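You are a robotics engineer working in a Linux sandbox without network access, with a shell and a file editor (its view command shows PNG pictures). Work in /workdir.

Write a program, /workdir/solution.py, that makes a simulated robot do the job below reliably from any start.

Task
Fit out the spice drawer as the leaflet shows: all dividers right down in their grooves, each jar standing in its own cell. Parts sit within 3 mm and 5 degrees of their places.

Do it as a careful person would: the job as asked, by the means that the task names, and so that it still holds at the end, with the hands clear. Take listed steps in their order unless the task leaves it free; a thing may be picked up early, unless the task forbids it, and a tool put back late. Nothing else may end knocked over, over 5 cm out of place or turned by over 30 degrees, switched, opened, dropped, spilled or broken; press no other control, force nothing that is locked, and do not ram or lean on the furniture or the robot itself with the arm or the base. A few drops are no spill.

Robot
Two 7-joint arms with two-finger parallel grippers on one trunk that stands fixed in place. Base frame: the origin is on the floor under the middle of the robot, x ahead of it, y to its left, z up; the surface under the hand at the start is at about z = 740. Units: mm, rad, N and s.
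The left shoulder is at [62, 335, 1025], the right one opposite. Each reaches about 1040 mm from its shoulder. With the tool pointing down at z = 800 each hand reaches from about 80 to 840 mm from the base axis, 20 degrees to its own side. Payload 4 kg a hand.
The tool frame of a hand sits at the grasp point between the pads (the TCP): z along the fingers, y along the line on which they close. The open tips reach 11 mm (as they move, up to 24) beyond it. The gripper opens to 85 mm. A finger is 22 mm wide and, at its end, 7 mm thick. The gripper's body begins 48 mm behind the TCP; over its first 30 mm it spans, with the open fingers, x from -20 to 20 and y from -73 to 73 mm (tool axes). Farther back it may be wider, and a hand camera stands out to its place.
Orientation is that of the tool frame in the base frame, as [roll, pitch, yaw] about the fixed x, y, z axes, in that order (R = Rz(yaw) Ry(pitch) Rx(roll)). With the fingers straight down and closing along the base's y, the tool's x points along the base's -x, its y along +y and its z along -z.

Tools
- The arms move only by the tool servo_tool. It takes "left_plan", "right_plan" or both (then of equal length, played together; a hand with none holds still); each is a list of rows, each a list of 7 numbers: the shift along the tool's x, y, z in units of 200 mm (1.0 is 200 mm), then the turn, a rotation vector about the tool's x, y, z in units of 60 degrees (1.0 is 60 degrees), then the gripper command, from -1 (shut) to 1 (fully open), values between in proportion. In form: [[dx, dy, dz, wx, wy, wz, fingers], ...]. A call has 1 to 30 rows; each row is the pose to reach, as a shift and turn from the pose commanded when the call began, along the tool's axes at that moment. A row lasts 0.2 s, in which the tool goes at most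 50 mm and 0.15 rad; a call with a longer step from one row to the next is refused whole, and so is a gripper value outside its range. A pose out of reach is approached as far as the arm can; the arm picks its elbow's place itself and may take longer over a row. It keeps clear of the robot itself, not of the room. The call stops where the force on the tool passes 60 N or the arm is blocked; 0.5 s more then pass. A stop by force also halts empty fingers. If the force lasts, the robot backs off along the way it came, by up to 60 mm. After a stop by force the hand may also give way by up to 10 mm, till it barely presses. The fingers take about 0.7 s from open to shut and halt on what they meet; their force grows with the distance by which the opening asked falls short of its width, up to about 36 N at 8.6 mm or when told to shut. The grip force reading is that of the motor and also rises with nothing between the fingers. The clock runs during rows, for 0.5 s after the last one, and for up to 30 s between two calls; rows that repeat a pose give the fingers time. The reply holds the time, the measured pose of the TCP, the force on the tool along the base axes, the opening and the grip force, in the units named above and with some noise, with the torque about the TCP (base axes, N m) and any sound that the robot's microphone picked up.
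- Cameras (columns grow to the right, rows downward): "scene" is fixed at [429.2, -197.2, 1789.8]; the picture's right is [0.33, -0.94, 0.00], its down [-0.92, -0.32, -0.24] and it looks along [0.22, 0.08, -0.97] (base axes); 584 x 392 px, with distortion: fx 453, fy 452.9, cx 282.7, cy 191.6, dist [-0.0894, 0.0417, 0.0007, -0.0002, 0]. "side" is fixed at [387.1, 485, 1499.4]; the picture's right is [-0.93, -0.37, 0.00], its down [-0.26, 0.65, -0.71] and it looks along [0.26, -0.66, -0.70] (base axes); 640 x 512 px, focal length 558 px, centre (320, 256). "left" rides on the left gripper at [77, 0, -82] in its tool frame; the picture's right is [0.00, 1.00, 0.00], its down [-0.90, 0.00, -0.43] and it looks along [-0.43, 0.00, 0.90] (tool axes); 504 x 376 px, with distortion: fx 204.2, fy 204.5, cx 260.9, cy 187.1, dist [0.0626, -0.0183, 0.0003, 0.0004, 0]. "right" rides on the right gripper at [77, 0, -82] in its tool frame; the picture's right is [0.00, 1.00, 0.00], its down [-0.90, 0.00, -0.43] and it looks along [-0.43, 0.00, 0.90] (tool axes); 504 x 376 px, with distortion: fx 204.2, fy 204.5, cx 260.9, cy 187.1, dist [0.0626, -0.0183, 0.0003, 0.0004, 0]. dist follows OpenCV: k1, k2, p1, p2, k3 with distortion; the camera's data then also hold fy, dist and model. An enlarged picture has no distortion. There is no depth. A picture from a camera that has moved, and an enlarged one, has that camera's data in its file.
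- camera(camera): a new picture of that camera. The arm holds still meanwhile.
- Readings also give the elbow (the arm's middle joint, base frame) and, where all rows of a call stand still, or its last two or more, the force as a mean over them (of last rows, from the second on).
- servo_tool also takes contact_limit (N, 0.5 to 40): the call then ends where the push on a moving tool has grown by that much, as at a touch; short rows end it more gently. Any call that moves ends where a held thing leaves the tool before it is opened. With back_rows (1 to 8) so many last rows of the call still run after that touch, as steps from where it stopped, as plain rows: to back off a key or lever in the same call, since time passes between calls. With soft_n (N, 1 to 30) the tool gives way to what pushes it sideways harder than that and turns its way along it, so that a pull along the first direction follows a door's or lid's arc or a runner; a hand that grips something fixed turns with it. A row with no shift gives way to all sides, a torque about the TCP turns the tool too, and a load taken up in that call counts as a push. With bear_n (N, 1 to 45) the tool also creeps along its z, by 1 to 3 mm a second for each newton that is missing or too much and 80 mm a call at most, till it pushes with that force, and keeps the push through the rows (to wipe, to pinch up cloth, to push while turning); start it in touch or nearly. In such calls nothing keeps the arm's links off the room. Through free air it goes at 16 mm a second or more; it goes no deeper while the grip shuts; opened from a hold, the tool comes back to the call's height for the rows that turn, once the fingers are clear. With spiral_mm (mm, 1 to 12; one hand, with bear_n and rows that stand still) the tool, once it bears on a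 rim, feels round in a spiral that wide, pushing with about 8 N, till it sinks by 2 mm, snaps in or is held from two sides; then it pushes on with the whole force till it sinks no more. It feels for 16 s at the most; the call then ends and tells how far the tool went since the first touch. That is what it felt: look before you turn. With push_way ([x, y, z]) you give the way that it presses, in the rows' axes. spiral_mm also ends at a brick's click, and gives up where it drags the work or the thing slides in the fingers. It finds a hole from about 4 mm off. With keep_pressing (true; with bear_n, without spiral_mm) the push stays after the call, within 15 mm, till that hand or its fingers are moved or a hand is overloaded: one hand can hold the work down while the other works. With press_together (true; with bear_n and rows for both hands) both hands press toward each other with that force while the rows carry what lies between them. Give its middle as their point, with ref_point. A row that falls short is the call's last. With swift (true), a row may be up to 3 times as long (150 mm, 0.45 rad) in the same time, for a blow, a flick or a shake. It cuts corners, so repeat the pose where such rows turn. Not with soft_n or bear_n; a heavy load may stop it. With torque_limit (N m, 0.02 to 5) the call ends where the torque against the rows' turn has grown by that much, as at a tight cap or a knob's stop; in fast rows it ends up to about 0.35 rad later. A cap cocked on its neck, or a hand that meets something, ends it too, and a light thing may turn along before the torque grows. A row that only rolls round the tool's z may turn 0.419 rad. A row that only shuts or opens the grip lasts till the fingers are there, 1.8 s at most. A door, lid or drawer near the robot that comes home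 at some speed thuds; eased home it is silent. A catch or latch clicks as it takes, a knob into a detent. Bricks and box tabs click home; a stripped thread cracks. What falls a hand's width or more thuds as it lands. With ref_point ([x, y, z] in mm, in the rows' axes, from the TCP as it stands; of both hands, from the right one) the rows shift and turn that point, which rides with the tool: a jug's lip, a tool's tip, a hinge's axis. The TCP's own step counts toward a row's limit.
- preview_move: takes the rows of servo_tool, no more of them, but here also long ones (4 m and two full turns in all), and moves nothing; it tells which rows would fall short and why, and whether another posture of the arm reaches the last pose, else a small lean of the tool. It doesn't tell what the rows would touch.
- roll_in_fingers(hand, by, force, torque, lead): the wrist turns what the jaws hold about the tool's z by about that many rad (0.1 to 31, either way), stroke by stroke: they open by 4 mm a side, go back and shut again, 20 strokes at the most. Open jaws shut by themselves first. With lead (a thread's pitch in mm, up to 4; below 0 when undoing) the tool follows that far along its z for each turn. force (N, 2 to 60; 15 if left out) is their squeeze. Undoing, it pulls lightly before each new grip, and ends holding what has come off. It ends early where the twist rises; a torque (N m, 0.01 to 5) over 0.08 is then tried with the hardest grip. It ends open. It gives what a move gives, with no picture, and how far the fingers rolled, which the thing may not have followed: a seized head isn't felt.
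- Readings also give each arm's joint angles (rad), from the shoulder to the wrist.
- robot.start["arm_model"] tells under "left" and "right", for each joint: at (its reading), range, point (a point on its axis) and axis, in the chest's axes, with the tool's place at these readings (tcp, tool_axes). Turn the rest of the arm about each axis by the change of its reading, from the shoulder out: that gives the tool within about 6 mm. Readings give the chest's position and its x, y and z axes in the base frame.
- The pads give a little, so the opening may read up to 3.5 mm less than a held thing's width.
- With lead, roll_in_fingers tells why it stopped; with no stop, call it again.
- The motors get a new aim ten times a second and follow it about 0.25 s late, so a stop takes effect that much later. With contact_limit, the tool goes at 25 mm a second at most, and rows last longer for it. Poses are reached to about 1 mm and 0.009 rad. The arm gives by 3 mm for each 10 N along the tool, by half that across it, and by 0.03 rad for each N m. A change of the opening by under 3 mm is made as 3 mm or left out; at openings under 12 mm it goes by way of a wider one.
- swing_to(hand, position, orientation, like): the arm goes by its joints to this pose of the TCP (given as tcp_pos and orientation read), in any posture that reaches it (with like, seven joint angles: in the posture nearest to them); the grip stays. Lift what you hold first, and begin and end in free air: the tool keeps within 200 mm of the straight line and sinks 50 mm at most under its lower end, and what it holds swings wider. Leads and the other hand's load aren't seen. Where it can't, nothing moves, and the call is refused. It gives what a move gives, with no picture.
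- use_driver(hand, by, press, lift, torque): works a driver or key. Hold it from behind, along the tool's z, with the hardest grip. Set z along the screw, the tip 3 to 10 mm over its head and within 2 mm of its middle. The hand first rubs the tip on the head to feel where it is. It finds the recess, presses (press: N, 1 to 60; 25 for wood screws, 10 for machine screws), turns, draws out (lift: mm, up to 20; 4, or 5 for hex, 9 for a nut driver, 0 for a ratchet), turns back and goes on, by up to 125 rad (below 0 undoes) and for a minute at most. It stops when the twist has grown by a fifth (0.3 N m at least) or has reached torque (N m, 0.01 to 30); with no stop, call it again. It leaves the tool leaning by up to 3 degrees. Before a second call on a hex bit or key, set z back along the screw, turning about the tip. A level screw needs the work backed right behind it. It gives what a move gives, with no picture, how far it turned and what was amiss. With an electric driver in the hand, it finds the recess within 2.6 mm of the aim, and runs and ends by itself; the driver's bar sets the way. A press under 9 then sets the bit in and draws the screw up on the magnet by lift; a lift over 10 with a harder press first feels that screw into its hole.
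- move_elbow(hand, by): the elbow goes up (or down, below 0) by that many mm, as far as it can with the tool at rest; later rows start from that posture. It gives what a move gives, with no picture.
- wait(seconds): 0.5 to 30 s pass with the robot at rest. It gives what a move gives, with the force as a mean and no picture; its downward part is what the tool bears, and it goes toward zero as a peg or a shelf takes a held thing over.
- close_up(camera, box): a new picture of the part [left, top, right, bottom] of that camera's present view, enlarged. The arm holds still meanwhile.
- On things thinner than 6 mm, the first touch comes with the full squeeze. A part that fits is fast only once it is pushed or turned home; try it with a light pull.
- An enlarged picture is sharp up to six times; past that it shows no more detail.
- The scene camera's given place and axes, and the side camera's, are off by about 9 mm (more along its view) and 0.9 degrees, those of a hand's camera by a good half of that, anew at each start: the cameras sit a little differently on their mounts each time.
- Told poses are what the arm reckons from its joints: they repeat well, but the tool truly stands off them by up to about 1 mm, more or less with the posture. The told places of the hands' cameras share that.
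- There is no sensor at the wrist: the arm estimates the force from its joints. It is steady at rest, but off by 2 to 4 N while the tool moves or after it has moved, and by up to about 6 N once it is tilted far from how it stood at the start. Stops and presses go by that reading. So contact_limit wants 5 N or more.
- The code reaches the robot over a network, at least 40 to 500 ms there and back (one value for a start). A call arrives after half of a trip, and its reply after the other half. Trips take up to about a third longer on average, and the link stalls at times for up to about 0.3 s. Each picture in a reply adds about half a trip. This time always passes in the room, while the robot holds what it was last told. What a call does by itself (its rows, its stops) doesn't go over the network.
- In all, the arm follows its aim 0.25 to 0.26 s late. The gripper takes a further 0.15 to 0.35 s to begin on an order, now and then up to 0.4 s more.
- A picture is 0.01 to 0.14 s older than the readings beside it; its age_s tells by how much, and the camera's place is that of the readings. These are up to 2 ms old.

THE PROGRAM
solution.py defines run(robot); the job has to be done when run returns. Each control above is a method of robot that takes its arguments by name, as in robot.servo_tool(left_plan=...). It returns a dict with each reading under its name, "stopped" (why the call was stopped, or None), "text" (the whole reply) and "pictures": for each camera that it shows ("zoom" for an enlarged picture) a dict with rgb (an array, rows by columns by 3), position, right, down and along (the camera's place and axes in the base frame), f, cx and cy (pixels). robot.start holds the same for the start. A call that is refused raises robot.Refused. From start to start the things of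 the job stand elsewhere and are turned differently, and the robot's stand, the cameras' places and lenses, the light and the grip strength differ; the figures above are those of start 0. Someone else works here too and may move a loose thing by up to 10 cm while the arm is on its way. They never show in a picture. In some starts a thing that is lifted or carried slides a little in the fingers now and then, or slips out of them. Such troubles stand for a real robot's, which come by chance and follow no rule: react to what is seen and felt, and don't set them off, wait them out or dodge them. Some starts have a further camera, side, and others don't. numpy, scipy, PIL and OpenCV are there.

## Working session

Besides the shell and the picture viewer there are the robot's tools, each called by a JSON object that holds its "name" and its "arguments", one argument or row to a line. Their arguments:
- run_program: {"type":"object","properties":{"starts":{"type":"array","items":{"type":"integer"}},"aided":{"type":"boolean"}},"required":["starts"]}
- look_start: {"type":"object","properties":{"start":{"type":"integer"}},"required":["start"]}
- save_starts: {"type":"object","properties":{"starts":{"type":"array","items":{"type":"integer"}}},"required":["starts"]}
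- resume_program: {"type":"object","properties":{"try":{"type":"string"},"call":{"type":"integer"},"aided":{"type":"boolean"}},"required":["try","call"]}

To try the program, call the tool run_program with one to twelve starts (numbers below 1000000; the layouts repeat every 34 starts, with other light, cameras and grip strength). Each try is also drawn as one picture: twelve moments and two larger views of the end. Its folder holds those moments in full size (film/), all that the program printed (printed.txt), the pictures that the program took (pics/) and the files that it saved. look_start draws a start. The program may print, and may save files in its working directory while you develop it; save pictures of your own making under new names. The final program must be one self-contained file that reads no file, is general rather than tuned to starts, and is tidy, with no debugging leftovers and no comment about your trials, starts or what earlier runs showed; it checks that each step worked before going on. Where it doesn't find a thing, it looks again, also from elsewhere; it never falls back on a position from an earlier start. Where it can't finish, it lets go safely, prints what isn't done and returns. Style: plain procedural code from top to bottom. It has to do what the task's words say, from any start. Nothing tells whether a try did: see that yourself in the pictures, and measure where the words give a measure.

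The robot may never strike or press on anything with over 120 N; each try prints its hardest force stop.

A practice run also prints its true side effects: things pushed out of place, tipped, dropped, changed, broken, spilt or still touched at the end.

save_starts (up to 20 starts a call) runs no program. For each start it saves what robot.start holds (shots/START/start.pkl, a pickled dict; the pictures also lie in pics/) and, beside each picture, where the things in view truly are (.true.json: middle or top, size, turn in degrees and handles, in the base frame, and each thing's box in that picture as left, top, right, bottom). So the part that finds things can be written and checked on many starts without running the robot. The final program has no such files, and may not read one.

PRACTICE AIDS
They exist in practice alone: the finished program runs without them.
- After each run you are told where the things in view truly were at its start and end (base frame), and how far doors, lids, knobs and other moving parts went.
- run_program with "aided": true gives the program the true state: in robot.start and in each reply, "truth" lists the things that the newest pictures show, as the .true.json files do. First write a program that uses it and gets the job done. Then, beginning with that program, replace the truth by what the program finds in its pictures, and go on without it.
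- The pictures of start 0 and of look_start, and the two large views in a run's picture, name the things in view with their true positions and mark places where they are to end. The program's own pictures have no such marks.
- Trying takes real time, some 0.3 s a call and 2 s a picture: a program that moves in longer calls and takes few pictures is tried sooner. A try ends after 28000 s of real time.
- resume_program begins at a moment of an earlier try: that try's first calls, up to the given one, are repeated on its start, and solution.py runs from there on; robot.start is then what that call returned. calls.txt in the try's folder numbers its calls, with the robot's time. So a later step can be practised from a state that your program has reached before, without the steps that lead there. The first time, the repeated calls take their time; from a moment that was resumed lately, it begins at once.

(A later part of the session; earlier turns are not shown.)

```bash
cd /workdir && cat src/d_find.py
```

```text
# ---------------------------------------------------------------- finding things

def look(job, camera, around=None, radius=0.0):
    """A new view from a camera, enlarged to what lies within `radius` mm of the point `around` if that is given."""
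    if around is None:
        reply = job["robot"].camera(camera=camera)
    else:
        lens = job["lens"][camera]
        lens = {**lens, "pose": told_pose(job, camera) @ lens["pose"] @ job["mount"][camera]}
        size = np.array(lens["inside"].shape[::-1])
        half = size * min(0.5, radius * lens["f"][0] / np.linalg.norm(around - lens["pose"][:3, 3]) / size[0])
        middle = np.clip(project(lens, around), half, size - half)
        reply = job["robot"].close_up(camera=camera, box=[int(value) for value in (*middle - half, *middle + half)])
    picture = reply["pictures"][camera if around is None else "zoom"]
    dbg_pic(job, camera, picture, reply)  #DBG
    hands = [part for hand in HANDS for part in gripper_boxes(told_pose(job, hand), width_of(job, hand))]
    return make_view(picture, job["mount"][camera], job["gains"][camera], hands)


def see_drawer(job, view, slack=(10, 10, 2, 0.005, 0.005, 0.05), boxes=(), anywhere=True):
    """The drawer's pose in a view, or None: first where it was last, then around there, then anywhere."""
    model, last = drawer_model(job["fitted"]), job["drawer"]
    fits, rounds = [], []
    if last is not None:
        pose, share = fit_pose([view], model, last, slack, boxes)
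        if share > 0.85:
            dbg_drawer(job, pose, share)  #DBG
            return pose
        rounds = [(last @ grid(spread(30, 6), spread(30, 6), z, 0, 0, spread(0.06, 0.03)), 6, 0.8)
                  for z in sorted(spread(slack[2], 6), key=abs)]
    if anywhere:
        rounds.append((grid(np.arange(400, 900, 12), spread(400, 12), MAT_Z, 0, 0, spread(np.pi, 0.087)), 12, 0.7))
    for poses, step, enough in rounds:
        if all(merit < enough for _, merit in fits):
            found = search([view], model, poses, np.array([0.7, 0.7, 0.3, 0, 0, 0.004]) * step, step)
            fits += fits_among([view], model, found, slack, boxes)
    pose, merit = fits_among([view], model, [max(fits, key=lambda fit: fit[1])[0]], slack, boxes)[0]
    dbg_drawer(job, pose, merit)  #DBG
    unmoved = last is not None and gap_between(last, pose)[0] < 6
    return pose if merit > (0.5 if unmoved else 0.65) else None


def align_to_drawer(job, view, boxes=()):
    """Corrects a distant view's camera pose so that it has the drawer where that is known to be."""
    seen = see_drawer(job, view, (15, 15, 15, 0.01, 0.01, 0.05), boxes)
    if seen is None or gap_between(seen, job["drawer"])[0] > 15:
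        raise Setback("the other hand does not see the drawer where it should be")
    view["pose"] = job["drawer"] @ inverse(seen) @ view["pose"]


def level(drawer):
    x, y, rim = apply(drawer, (0, 0, WALL_TOP))
    return upright(x, y, np.clip(rim - WALL_TOP, MAT_Z - 2.5, MAT_Z + 2.5), yaw_of(drawer))


def over_drawer(job):
    return apply(job["drawer"], (0, 0, WALL_TOP))


def find_drawer(job):
    """Finds the drawer roughly with the scene camera or, failing that, from above with either hand."""
    for camera in ("scene", *HANDS):
        for hand in HANDS:
            park(job, hand)
        if camera in HANDS:
            go_empty(job, camera, viewing_pose(camera, np.array([650, 0, MAT_Z]), 0, 0.5, 420))
        seen = see_drawer(job, look(job, camera), (15, 15, 15, 0.01, 0.01, 0.05))
        if seen is not None:
            job["drawer"] = level(seen)
            return
    raise Setback("the drawer is not to be seen")


def measure_drawer(job, hand):
    """Takes the drawer's pose from close above it. Returns the view."""
    go_empty(job, hand, viewing_pose(hand, over_drawer(job), 0, 0.4, 240))
    view = look(job, hand)
    seen = see_drawer(job, view)
    if seen is None:
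        raise Setback("the drawer is not where it was")
    job["drawer"], job["measured by"] = level(seen), hand
    return view


def calibrate(job, hand):
    """Finds how a hand's camera sits on its mount and how it tints things, from several views of the drawer."""
    views, poses = [], []
    park(job, OTHER[hand])
    for heading, lean, distance in ((0, 25, 260), (80, 5, 215), (-10, 0, 200), (-100, 15, 215), (-60, 40, 215)):
        heading, lean = np.radians([SIDE[hand] * heading, lean])
        go_empty(job, hand, viewing_pose(hand, over_drawer(job), heading, lean, distance))
        view = look(job, hand)
        seen = see_drawer(job, view, (15, 15, 18, 0.012, 0.012, 0.05))
        if seen is not None:
            views.append(view)
            poses.append(seen)
            job["drawer"] = level(seen)
    if len(views) < 4:
        raise Setback(f"the {hand} camera does not see the drawer well")
    mount, drawer, miss = solve_mount(views, poses, job["drawer"])
    dbg("mount", hand, six(mount), six(drawer), miss)  #DBG
    if miss > 3:
        raise Setback(f"the views of the {hand} camera do not agree")
    job["mount"][hand], job["gains"][hand], job["drawer"] = mount, colour_gains(views, poses), level(drawer)
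    dbg("gains", job["gains"][hand])  #DBG
    job["calibrated"].add(hand)


def things_about(job, but=None):
    """All known parts as (kind, pose), without the loose one at `but`."""
    return ([(kind, job["drawer"] @ place) for kind, place in job["fitted"]]
            + [(kind, pose) for kind, pose in job["loose"] if pose is not but])


def steps_left(job):
    """The places that are still empty, in the leaflet's order."""
    return [(kind, place) for kind in KINDS for place in places_of(kind)
            if not any(name == kind and np.allclose(seat, place) for name, seat in job["fitted"])]


def missing_kinds(job):
    kinds = [kind for kind in KINDS for _ in places_of(kind)]
    for kind, _ in things_about(job):
        kinds.remove(kind)
    return kinds


def obstacles(job, but=None):
    return drawer_boxes(job["drawer"]) + [part_box(*thing) for thing in things_about(job, but)]


def in_the_open(job, kind, poses, leeway=0.0):
    """Those of the poses in which a part would not lie inside something known; long and short dividers may mesh."""
    parts = [part_box(name, pose) for name, pose in things_about(job) if {name, kind} != set(LENGTH)]
    boxes = drawer_boxes(job["drawer"]) + ground_boxes(job["home"][:3, 3]) + parts
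    return poses[clearance(poses, body_points(kind), boxes) > (14 if kind in JARS else 1.2) - leeway]


def standing_guesses(job, views, kind, middle):
    """Likely poses of a part that stands on the mat around `middle`."""
    step, turns = (7, 0) if kind in JARS else (9, spread(np.pi / 2, 0.07))
    top = job["drawer"][2, 3] + height_of(kind)
    poses = grid(middle[0] + spread(220, step), middle[1] + spread(220, step), top, 0, 0, turns)
    outside = np.abs(apply(inverse(job["drawer"]), poses[:, :3, 3])[:, :2]) > (HALF_U + 20, HALF_V + 20)
    wander = np.array([15 if kind in LENGTH else 6, 6, 1, 0, 0, 0.04])
    return search(views, model_of(kind), poses[outside.any(1)], wander, step, keep=3 * len(places_of(kind)))


def fallen_guesses(job, views, kind, middle):
    """Likely poses of a part that lies in any way around `middle`: jars by their colour, dividers by a long edge."""
    centre = upright(*middle[:2], job["drawer"][2, 3])
    if kind in JARS:
        spots = combined(centre, grid(spread(240, 9), spread(240, 9), np.arange(4, 150, 9), 0, 0, 0))
        votes = sum(colour_mask(view, kind)[pixel_index(view, project(view, spots[:, :3, 3]))] for view in views)
        spots = spots[(votes >= 2) & (distances(spots[:, :3, 3], obstacles(job)) > 8)]
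        spots = spots[::1 + len(spots) // 4000]
        axes = combined(grid(0, 0, 0, 0, 0, np.arange(0, 6.28, 0.35)), grid(0, 0, 0, 0, np.arange(0, 3.2, 0.39), 0))
        poses, wander = combined(spots, axes, frame((0, 0, 20))), (6, 6, 6, 0.2, 0.2, 0)
    else:
        edge = {**model_of(kind), "edges": np.array(line((-100, 0, 0), (100, 0, 0), spacing=16))}
        starts = combined(centre, grid(0, 0, 0, 0, 0, spread(np.pi / 2, 0.065)),
                          grid(spread(160, 40), spread(220, 9), np.arange(6, 120, 14), 0, 0, 0))
        edges = [search(views, edge, starts @ frame(turn=(0, slope, 0)), np.array([15, 5, 8, 0, 0.06, 0.04]), 8, keep=40)
                 for slope in spread(0.45, 0.11)]
        rolls = grid(spread(40, 20), 0, 0, np.arange(0, 6.28, 0.26), 0, 0)
        poses, wander = combined(np.concatenate(edges), rolls), (12, 3, 3, 0.15, 0.02, 0.02)
    poses = in_the_open(job, kind, poses, 3.7)
    return search(views, model_of(kind), poses, np.array(wander), 6, keep=25) if len(poses) else poses


def guesses_in(job, views, middle, guess_with):
    """First guesses at the missing parts, each as its kind, its pose and the views."""
    guesses = []
    for kind in dict.fromkeys(missing_kinds(job)):
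        shifts = grid(spread(PITCH, PITCH) if kind in LENGTH else 0, 0, 0, 0, 0, 0)
        flips = [np.eye(4), upside_down(kind)] if guess_with is fallen_guesses else np.eye(4)
        guesses += [(kind, pose, views) for pose in combined(guess_with(job, views, kind, middle), shifts, flips)]
    return guesses


def rate_guess(job, kind, pose, views):
    """Fits a guess to its views. Returns how sure it then is, and the guess.

    A part is seldom upside down, and less likely to be where the fingers have shut in vain.
    """
    model, boxes = model_of(kind), obstacles(job)
    if not len(in_the_open(job, kind, pose[None], 3)):
        return 0, (kind, pose, views)
    pose, merit = fits_among(views, model, [pose], (4, 4, 3, 0.06, 0.06 if kind in JARS else 0.02, 0.03), boxes)[0]
    merit = merit + 0.1 if kind in JARS else certainty(views, model, pose, boxes)
    in_vain = any(distances(tool[:3, 3], [part_box(kind, pose)]) < 15 for tool in job["failed"])
    merit -= 0.25 * (pose[2, 2] < -0.5) + 0.06 * in_vain
    return merit * len(in_the_open(job, kind, pose[None])), (kind, pose, views)


def sure_enough(job):
    return SURE - 0.01 * job["setbacks"]


def note_parts(job, guesses, least):
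    """Adds the surest guesses to the loose parts, while they are at least so sure. Returns the rest, the best first.

    Each part that is found may hide others of its kind, which are therefore rated anew.
    """
    rated, stale = [(1, guess) for guess in guesses], KINDS
    while True:
        rated = [rate_guess(job, *guess) if guess[0] in stale else (merit, guess)
                 for merit, guess in rated if guess[0] in missing_kinds(job)]
        rated = sorted((rating for rating in rated if rating[0] > 0.4), key=lambda rating: -rating[0])
        if rated: dbg_part(job, "found" if rated[0][0] >= least else "   not", *rated[0][1][:2], rated[0][0])  #DBG
        if not rated or rated[0][0] < least:
            return [guess for _, guess in rated]
        kind, pose, _ = rated.pop(0)[1]
        job["loose"].append((kind, pose))
        stale = [kind]


def views_around(job, hand, point):
    """Three views of a point by one hand, from different sides, and from other ones after each setback."""
    park(job, OTHER[hand])
    views, swerve = [], 0.3 * np.sin(2 * job["setbacks"])
    for heading, lean in ((-0.9, 0.7), (0.9, 0.7), (0, 0.25)):
        go_empty(job, hand, viewing_pose(hand, point, SIDE[hand] * (heading + swerve), lean, 300, 0.2))
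        views.append(look(job, hand))
    return views


def drawer_views(job, hand):
    """Two views of the drawer and what is in it: from above by this hand, and slantwise by the other."""
    watch(job, OTHER[hand])
    views = [measure_drawer(job, hand), look(job, OTHER[hand], over_drawer(job), 230)]
    align_to_drawer(job, views[1])
    return views


def pose_in_place(job, views, kind, place):
    """A part's pose relative to its place, from what stands out of the drawer; None if it doesn't show there."""
    model, want = model_of(kind), job["drawer"] @ place
    model["edges"] = model["edges"][model["edges"][:, 0, 2] > (-25 if kind in JARS else -1)]
    hidden = drawer_boxes(job["drawer"]) + [part_box(name, job["drawer"] @ seat) for name, seat in job["fitted"]
                                            if not np.allclose(seat, place)]
    slack = (2, 2, 3, 0.003, 0.003, 0.003) if kind in JARS else (0.5, 0.5, 3, 0.003, 0.02, 0.003)
    play = (-1.5, 1.5) if kind in JARS else 0
    pose, merit = fits_among(views, model, want @ grid(play, play, (-1.5, 1.5), 0, 0, 0), slack, hidden)[0]
    dbg("  misfit", kind, six(inverse(want) @ pose), merit, true_err(job, kind, pose))  #DBG
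    return inverse(want) @ pose if merit > 0.5 else None


def is_seated(job, views, kind, place):
    offset, ends = pose_in_place(job, views, kind, place), [(end * LENGTH.get(kind, 0) / 2, 0, 0) for end in (-1, 1)]
    return offset is not None and np.abs(apply(offset, ends) - ends).max() < SEATED


def look_for_strays(job, looks, doubtful):
    """Searches the views for parts that lie in any way, and then looks again wherever one may be."""
    for views, middle in looks:
        doubtful += note_parts(job, guesses_in(job, views, middle, fallen_guesses), SURE + 0.1)[:20]
    doubtful = note_parts(job, doubtful, SURE + 0.1)
    for _ in range(3):
        if missing_kinds(job) and doubtful:
            middle = middle_of(*doubtful[0][:2])
            near = [np.linalg.norm(middle_of(*guess[:2]) - middle) < 100 for guess in doubtful]
            views = views_around(job, HANDS[int(middle[1] < job["home"][1, 3])], middle)
            guesses = [(kind, pose, views) for (kind, pose, _), is_near in zip(doubtful, near) if is_near]
            note_parts(job, guesses + guesses_in(job, views, middle, fallen_guesses), sure_enough(job))
            doubtful = [guess for guess, is_near in zip(doubtful, near) if not is_near]


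def survey(job):
    """Finds all parts: standing beside the drawer, or else in their places, or else lying near or far."""
    job["loose"], looks, doubtful = [], [], []
    for hand in HANDS:
        middle = apply(job["home"], (0, 0, 40)) + (0, SIDE[hand] * 290, 0)
        if missing_kinds(job):
            looks.append((views_around(job, hand, middle), middle))
            doubtful += note_parts(job, guesses_in(job, *looks[-1], standing_guesses), sure_enough(job))[:20]
    if missing_kinds(job):
        hand = HANDS[job["setbacks"] % 2]
        views = drawer_views(job, hand)
        for kind, place in steps_left(job):
            if kind in missing_kinds(job) and is_seated(job, views, kind, place):
                job["fitted"].append((kind, place))
    if missing_kinds(job):
        look_for_strays(job, [(views_around(job, hand, over_drawer(job)), over_drawer(job)), *looks], doubtful)
    for hand, aside in product(HANDS, (560, 150)):
        middle = apply(job["home"], (0, 0, 20)) + (-100, SIDE[hand] * aside, 0)
        if missing_kinds(job) and job["setbacks"] > 1:
            look_for_strays(job, [(views_around(job, hand, middle), middle)], [])


def look_closely(job, hand, kind, part):
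    """Measures a loose part with the camera of the hand that is above it. Returns its new pose."""
    slack = (3, 3, 1, 0.003, 0.003, 0.003) if kind in JARS else (1, 2.5, 1, 0.005, 0.003, 0.015)
    guesses = part @ grid((0, -4, 4) if kind in JARS else 0, (0, -4, 4), 0, 0, 0, 0)
    seen, merit = fits_among([look(job, hand)], model_of(kind), guesses, slack, obstacles(job, part))[0]
    dbg_part(job, "close", kind, seen, merit)  #DBG
    if merit < 0.5:
        raise Setback(f"the {kind} part is not where it was")
    job["loose"] = [(name, seen if pose is part else pose) for name, pose in job["loose"]]
    return seen


def locate_held(job, views):
    """Measures how the part sits in the fingers, where it may have slid and turned. Returns its pose."""
    (kind, held), tool = job["held"], told_pose(job, job["holder"])
    model, pads, closing = model_of(kind), tool @ frame((0, 0, 10)), np.abs(held[1, :3])
    slack = np.r_[3 - 2 * closing, 0.005 + 0.025 * closing]
    slips = combined(pads, grid(spread(16, 4), 0, np.arange(-12, 33, 4), 0, spread(0.6, 0.035), 0),
                     inverse(pads) @ tool @ held)
    guesses = search(views, model, slips, np.r_[3 - 2.5 * closing, 0.002 + 0.02 * closing], 4)
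    kept, moved = (fits_among(views, model, poses, slack, obstacles(job))[0] for poses in ([tool @ held], guesses))
    pose, merit = moved if moved[1] > kept[1] + 0.03 else kept
    dbg_held(job, job["holder"], kind, tool @ held, pose, kept[1], moved[1])  #DBG
    if merit < 0.45:
        raise Setback("it is not clear how the part sits in the fingers")
    job["held"] = kind, inverse(tool) @ pose
    return pose


def work_views(job, hand, kind, pose):
    """Views by both hands of a part that this hand has over or in the drawer.

    The drawer's pose is renewed too, if the hand sees enough of it past the part.
    """
    own, hidden = look(job, hand), [part_box(kind, pose)]
    drawer = see_drawer(job, own, boxes=hidden, anywhere=False)
    if drawer is not None:
        job["drawer"] = level(drawer)
    watch(job, OTHER[hand])
    slantwise = look(job, OTHER[hand], (over_drawer(job) + middle_of(kind, pose)) / 2, 250)
    align_to_drawer(job, slantwise, hidden)
    return [own, slantwise]


def measure_held(job, hand):
    kind, held = job["held"]
    return locate_held(job, work_views(job, hand, kind, told_pose(job, hand) @ held))
```

```bash
cd /workdir && cat src/e_plan.py
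```

```text
# ---------------------------------------------------------------- planning

def tips_at(position, lean, width, heading=0.0):
    """The tool's pose that has the ends of the fingers, shut to `width`, at this position."""
    return hand_pose(position, heading, lean) @ frame((0, 0, -tip_depth(width)))


@lru_cache
def top_grips(kind):
    """Ways to hold a part for putting it in, the best first, each as its cost and the tool's pose in the part's frame."""
    offsets = {"long": {0: 0, -54: 9, 54: 9, -27: 7, 27: 7, -76: 18, 76: 18},
               "short": {27: 0, -27: 2, -81: 18, 81: 18}}.get(kind, {0: 0})
    sinks = {31: 0, 19: 14} if kind in JARS else {36: 0, 30: 6, 24: 16, 16: 36, 11: 46, 7: 75}
    leans = {0: 18, 10: 9, 15: 4, 20: 0, 25: 3, 30: 8, 35: 15, 40: 23, 45: 33}
    grips, width = [], width_in(kind, np.eye(4))
    for lean, sink, offset in product(leans, sinks, offsets):
        angle = np.radians(lean)
        grip = tips_at((offset + sink * np.tan(angle) / 2, 0, -sink), angle, width)
        if apply(grip, [(-20, 0, -50), (-38, 0, -85)])[:, 2].min() > 12:
            grips.append((leans[lean] + sinks[sink] + offsets[offset], grip))
    return sorted(grips, key=lambda grip: grip[0])


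def twists_for(kind, lean):
    """The angles by which the jaws may stand askew to a part that leans so much out of their plane."""
    is_leaning = kind in LENGTH and 0.1 < abs(lean) < 2 * MAX_TWIST
    return np.clip(lean, -MAX_TWIST, MAX_TWIST) * np.array([0, 0.5, 1] if is_leaning else [0])


def upper_grips(kind, part):
    """Ways to take a part by the end that is up, the best first.

    Each is its cost, the turn about its foot by which the shutting jaws raise the part, and the grip that they then have.
    """
    flip = upside_down(kind) if part[2, 2] < 0 else np.eye(4)
    foot, grips = flip @ frame((0, 0, -height_of(kind))), []
    for twist in twists_for(kind, wrap(np.arctan2(-part[2, 1], part[2, 2]), np.pi)):
        righting = foot @ frame(turn=(twist, 0, 0)) @ inverse(foot)
        grips += [(cost + 40 * abs(twist), righting, flip @ grip) for cost, grip in top_grips(kind)
                  if not twist or apply(grip, (0, 0, tip_depth(THICK)))[2] < -20]
    return sorted(grips, key=lambda grip: grip[0])


def side_grips(kind, part):
    """Ways to take a part that lies, in the same form: a divider by its long edges, a jar by its lower half."""
    grips = []
    for twist in twists_for(kind, -np.arctan2(part[2, 2], abs(part[2, 1]))):
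        if kind in JARS:
            side, offsets, sinks = frame((0, 0, -64), (0, np.pi / 2, 0)), (0, -10), {14: 0, 8: 5, 3: 14}
        else:
            side = frame((0, 0, -DIVIDER_HEIGHT / 2), (np.pi / 2 + twist, 0, 0))
            side = side @ frame((0, 0, -DIVIDER_HEIGHT / 2 * abs(np.sin(twist))))
            offsets, sinks = spread(LENGTH[kind] / 2 - 20, 13.5), {20: 0, 11: 4, 2.8: 14, 1: 26}
        for lean, sink, offset, heading in product(spread(0.7, 0.23), sinks, offsets, (0, np.pi)):
            grip = side @ tips_at((offset, 0, 11 * abs(np.sin(lean)) - sink), lean, width_in(kind, side), heading)
            cost = sinks[sink] + 0.15 * abs(offset) + (60 if sink < 5 else 20) * abs(lean) + 50 * abs(twist)
            if sink < 15 or abs(twist) < 0.2:
                grips.append((cost, np.eye(4), grip))
    return grips


def play_for(righting):
    """How much wider than a part the jaws have to go round it."""
    return PICK_PLAY + 2 * DIVIDER_HEIGHT * abs(righting[1, 2])


def hover_of(kind, grip):
    """How far above its seat a part is let go: the fingers on a jar stop at the rim, and it slides down its cell."""
    room = JAR_HEIGHT - ENTRY + apply(grip, gripper_points(2 * JAR_RADIUS))[:, 2].min()
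    return 5.5 - room if kind in JARS and room < 2.5 else 0.0


@lru_cache
def turns_of(kind):
    """The turns about its upright that leave a part's shape as it is."""
    return grid(0, 0, 0, 0, 0, np.radians(np.arange(0, 360, 15 if kind in JARS else 180)))


def best_turn(job, hand, kind, grip, pose, boxes, opened_by):
    """The cost, and the turn of a part at `pose`, with which a grip suits the hand best; None if none does."""
    tools, best = pose @ turns_of(kind) @ grip, None
    lift, ground = max(CLEAR_Z - lowest_of(kind, pose), 20), min(job["drawer"][2, 3], lowest_of(kind, pose) + 1)
    boxes = [*boxes, box(np.eye(4), (0, -2000, 0), (2000, 2000, ground - GRAZE))]
    points = np.concatenate([gripper_points(width_in(kind, grip) + more) for more in (0, opened_by)])
    costs = 0.02 * wrist_distance(hand, tools) + np.abs(yaw_of(tools)) + 30 * np.abs(tools[:, 2, 1])
    costs[~(reachable(hand, tools) & reachable(hand, raised(tools, lift)))] = np.inf
    for index in np.argsort(costs):
        if costs[index] < (best[0] if best else np.inf):
            room = min(clearance(np.array([backed_off(tools[index], by) for by in (0, 20, 45, 75)]), points, boxes).min(),
                       clearance(backed_off(tools[index], 110), gripper_points(OPEN), boxes))
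            cost = costs[index] + 4 * max(0, 5.5 - room) + 15 * sum(
                gap_between(tools[index], tool)[0] < 12 and gap_between(tools[index], tool)[1] < 0.2
                for tool in job["failed"])
            if room > 1.5 and (best is None or cost < best[0]):
                best = cost, turns_of(kind)[index]
    return best


def best_pick(job, hand, kind, grip, part, righting, boxes):
    return best_turn(job, hand, kind, grip, part @ righting, boxes + holder_boxes(job["stands"]), play_for(righting))


def best_put(job, hand, kind, grip, place, boxes):
    return best_turn(job, hand, kind, grip, raised(job["drawer"] @ place, hover_of(kind, grip)), boxes, 8)


def plan_direct(job, kind, part, place):
    """The easiest way for one hand to take a part to its place, or None."""
    boxes, best = obstacles(job, part), None
    for (cost, righting, grip), hand in product(upper_grips(kind, part), HANDS):
        cost += 12 * is_across(job, hand, part)
        if best is None or cost + 20 < best["cost"]:
            pick = best_pick(job, hand, kind, grip, part, righting, boxes)
            put = pick and best_put(job, hand, kind, grip, place, boxes)
            if put and (best is None or cost + put[0] + pick[0] < best["cost"]):
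                best = {"cost": cost + put[0] + pick[0], "hand": hand, "kind": kind, "part": part,
                        "righting": righting, "grip": pick[1] @ grip, "goal": place @ put[1] @ inverse(pick[1])}
    return best


def is_across(job, hand, part):
    return SIDE[hand] * (part - job["drawer"])[1, 3] < -60


def hands_apart(kind, first, second):
    """How far two hands on one part stay from each other, while the second comes and the first goes."""
    openings = [width_in(kind, grip) + HANDOVER_PLAY for grip in (first, second)]
    coming, going = (combined(grip, grid(0, 0, (0, -25, -50), 0, 0, 0)) for grip in (second, first))
    return min(clearance(coming, gripper_points(openings[1]), gripper_boxes(first, openings[0])).min(),
               clearance(going, gripper_points(openings[0]), gripper_boxes(second, openings[1])).min())


def plan_meeting(job, giver, kind, first, second):
    """The cost, and the part's pose over the drawer, at which the other hand best takes it over; or None."""
    taker = OTHER[giver]
    slants = np.array([hand_pose((0, 0, 0), *angles)
                       for angles in product(spread(1.6, 0.2), spread(0.9, 0.15), spread(0.9, 0.15))])
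    poses = slants[slants[:, 2, 2] < -0.55] @ inverse(second)
    poses = poses[(poses @ first)[:, 2, 2] < -0.55]
    poses[:, :3, 3] -= middle_of(kind, poses)
    poses[:, 2, 3] += CLEAR_Z + 15 - lowest_of(kind, poses)
    shifts = grid((0, -50, -100), spread(60, 60), 0, 0, 0, 0)
    poses = combined(frame(job["drawer"][:3, 3] * (1, 1, 0)), shifts, poses)
    gives, takes = poses @ first, poses @ second
    apart = SIDE[giver] * (wrist_of(gives) - wrist_of(takes))[:, 1]
    costs = (0.05 * np.linalg.norm((middle_of(kind, poses) - job["drawer"][:3, 3])[:, :2], axis=1) - 0.05 * apart
             + sum(60 * (1 + tools[:, 2, 2]) ** 2 + 3 * yaw_of(tools) ** 2 for tools in (gives, takes)))
    fine = apart > 220
    for hand, tools in ((giver, gives), (taker, takes)):
        fine &= reachable(hand, tools) & reachable(hand, tools @ frame((0, 0, -110)))
        fine[fine] = apply(tools[fine], gripper_points(OPEN))[:, :, 2].min(1) > CLEAR_Z - 10
    return (costs[fine].min(), poses[fine][costs[fine].argmin()]) if fine.any() else None


def plan_handover(job, kind, part, place):
    """The easiest way for one hand to lift a part that lies, and for the other to take it over and put it in."""
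    boxes, options = obstacles(job, part), []
    grips = side_grips(kind, part) + upper_grips(kind, part)[:200]
    for giver in HANDS:
        picks, puts = [], []
        for cost, righting, grip in grips:
            pick = best_pick(job, giver, kind, grip, part, righting, boxes)
            picks += [(cost + pick[0] + 12 * is_across(job, giver, part), righting, pick[1] @ grip)] if pick else []
        for cost, grip in top_grips(kind):
            put = best_put(job, OTHER[giver], kind, grip, place, boxes)
            puts += [(cost + put[0], turn @ grip, place @ put[1] @ inverse(turn))
                     for turn in (turns_of(kind)[::3 if kind in JARS else 1] if put else ())]
        options += [(pick[0] + put[0], giver, *pick[1:], *put[1:]) for pick, put in product(picks, puts)]
    plans, options = [], sorted(options, key=lambda option: option[0])
    for cost, giver, righting, first, second, goal in options[:1000] + options[1000::len(options) // 2000 + 1]:
        meeting = hands_apart(kind, first, second) > 10 and plan_meeting(job, giver, kind, first, second)
        if meeting:
            plans.append({"cost": 100 + cost + meeting[0], "hand": giver, "kind": kind, "part": part, "righting": righting,
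                          "grip": first, "meeting": meeting[1], "second": second, "goal": goal})
        if len(plans) == 30:
            break
    return min(plans, key=lambda plan: plan["cost"], default=None)


def is_astray(job, kind, pose):
    """Whether a loose part does not simply stand on the mat."""
    return pose[2, 2] < np.cos(0.08) or lowest_of(kind, pose) > job["drawer"][2, 3] + 6


def plan_step(job, kind, place):
    """The easiest way to fill a place with a loose part of its kind, or None. One that is astray goes first."""
    parts = [part for name, part in job["loose"] if name == kind]
    astray = [part for part in parts if is_astray(job, kind, part)]
    for planner, some in ((plan_direct, astray), (plan_handover, astray), (plan_direct, parts)):
        plans = [plan for plan in (planner(job, kind, part, place) for part in some) if plan]
        if plans:
            return min(plans, key=lambda plan: plan["cost"])
    return None


def cost_of_rest(job):
    """The cost of the hardest step that is left, and much more for each step that can't be done."""
    job, costs, hopeless = {**job, "fitted": list(job["fitted"])}, [0], 0
    for kind, place in steps_left(job):
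        plan = plan_step(job, kind, place)
        hopeless += plan is None
        if plan:
            costs.append(plan["cost"])
            job["loose"] = [(name, pose) for name, pose in job["loose"] if pose is not plan["part"]]
            job["fitted"].append((kind, place))
    return max(costs) + 300 * hopeless


def drawer_outline():
    along, u, v = np.linspace(-1, 1, 13), HALF_U + WALL, HALF_V + WALL
    points = [*product(along * u, [v]), *product((-u, u), along * HALF_V),
              *product(along * PANEL_HALF, (PANEL_BACK, PANEL_FRONT)), (0, PANEL_FRONT - 22)]
    return np.array([(x, y, z) for x, y in points for z in (5, 20, 45)])


def is_loaded(job):
    """Whether a loose part lies in the drawer or on it."""
    inside = [box(job["drawer"], (-HALF_U - WALL, PANEL_FRONT, 0), (HALF_U + WALL, HALF_V + WALL, 200))]
    return any(clearance(pose, body_points(kind), inside) < 0 for kind, pose in job["loose"])


def plan_drawer(job):
    """Where the drawer should stand for the rest of the job: as it is, or nearer the robot and away from the parts."""
    here, parts = job["drawer"], [part_box(*thing) for thing in job["stands"] + job["loose"]]
    cost, best, room = cost_of_rest(job), here, clearance(here, drawer_outline(), parts)
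    for shift in sorted(job["home"][0, 3] - here[0, 3] - np.linspace(0, MAX_SLIDE, 8), key=abs):
        if cost < 56 + 0.1 * abs(shift):
            break
        stands = [frame((shift, aside, 0)) @ here for aside in sorted(spread(40, 10), key=abs)]
        stand = max(stands, key=lambda pose: min(clearance(pose, drawer_outline(), parts), 38))
        if gap_between(stand, here)[0] > 12 and clearance(stand, drawer_outline(), parts) > min(room, 10):
            trial = cost_of_rest({**job, "drawer": stand}) + 6 + 0.1 * abs(shift)
            if trial < cost:
                cost, best = trial, stand
    return best
```

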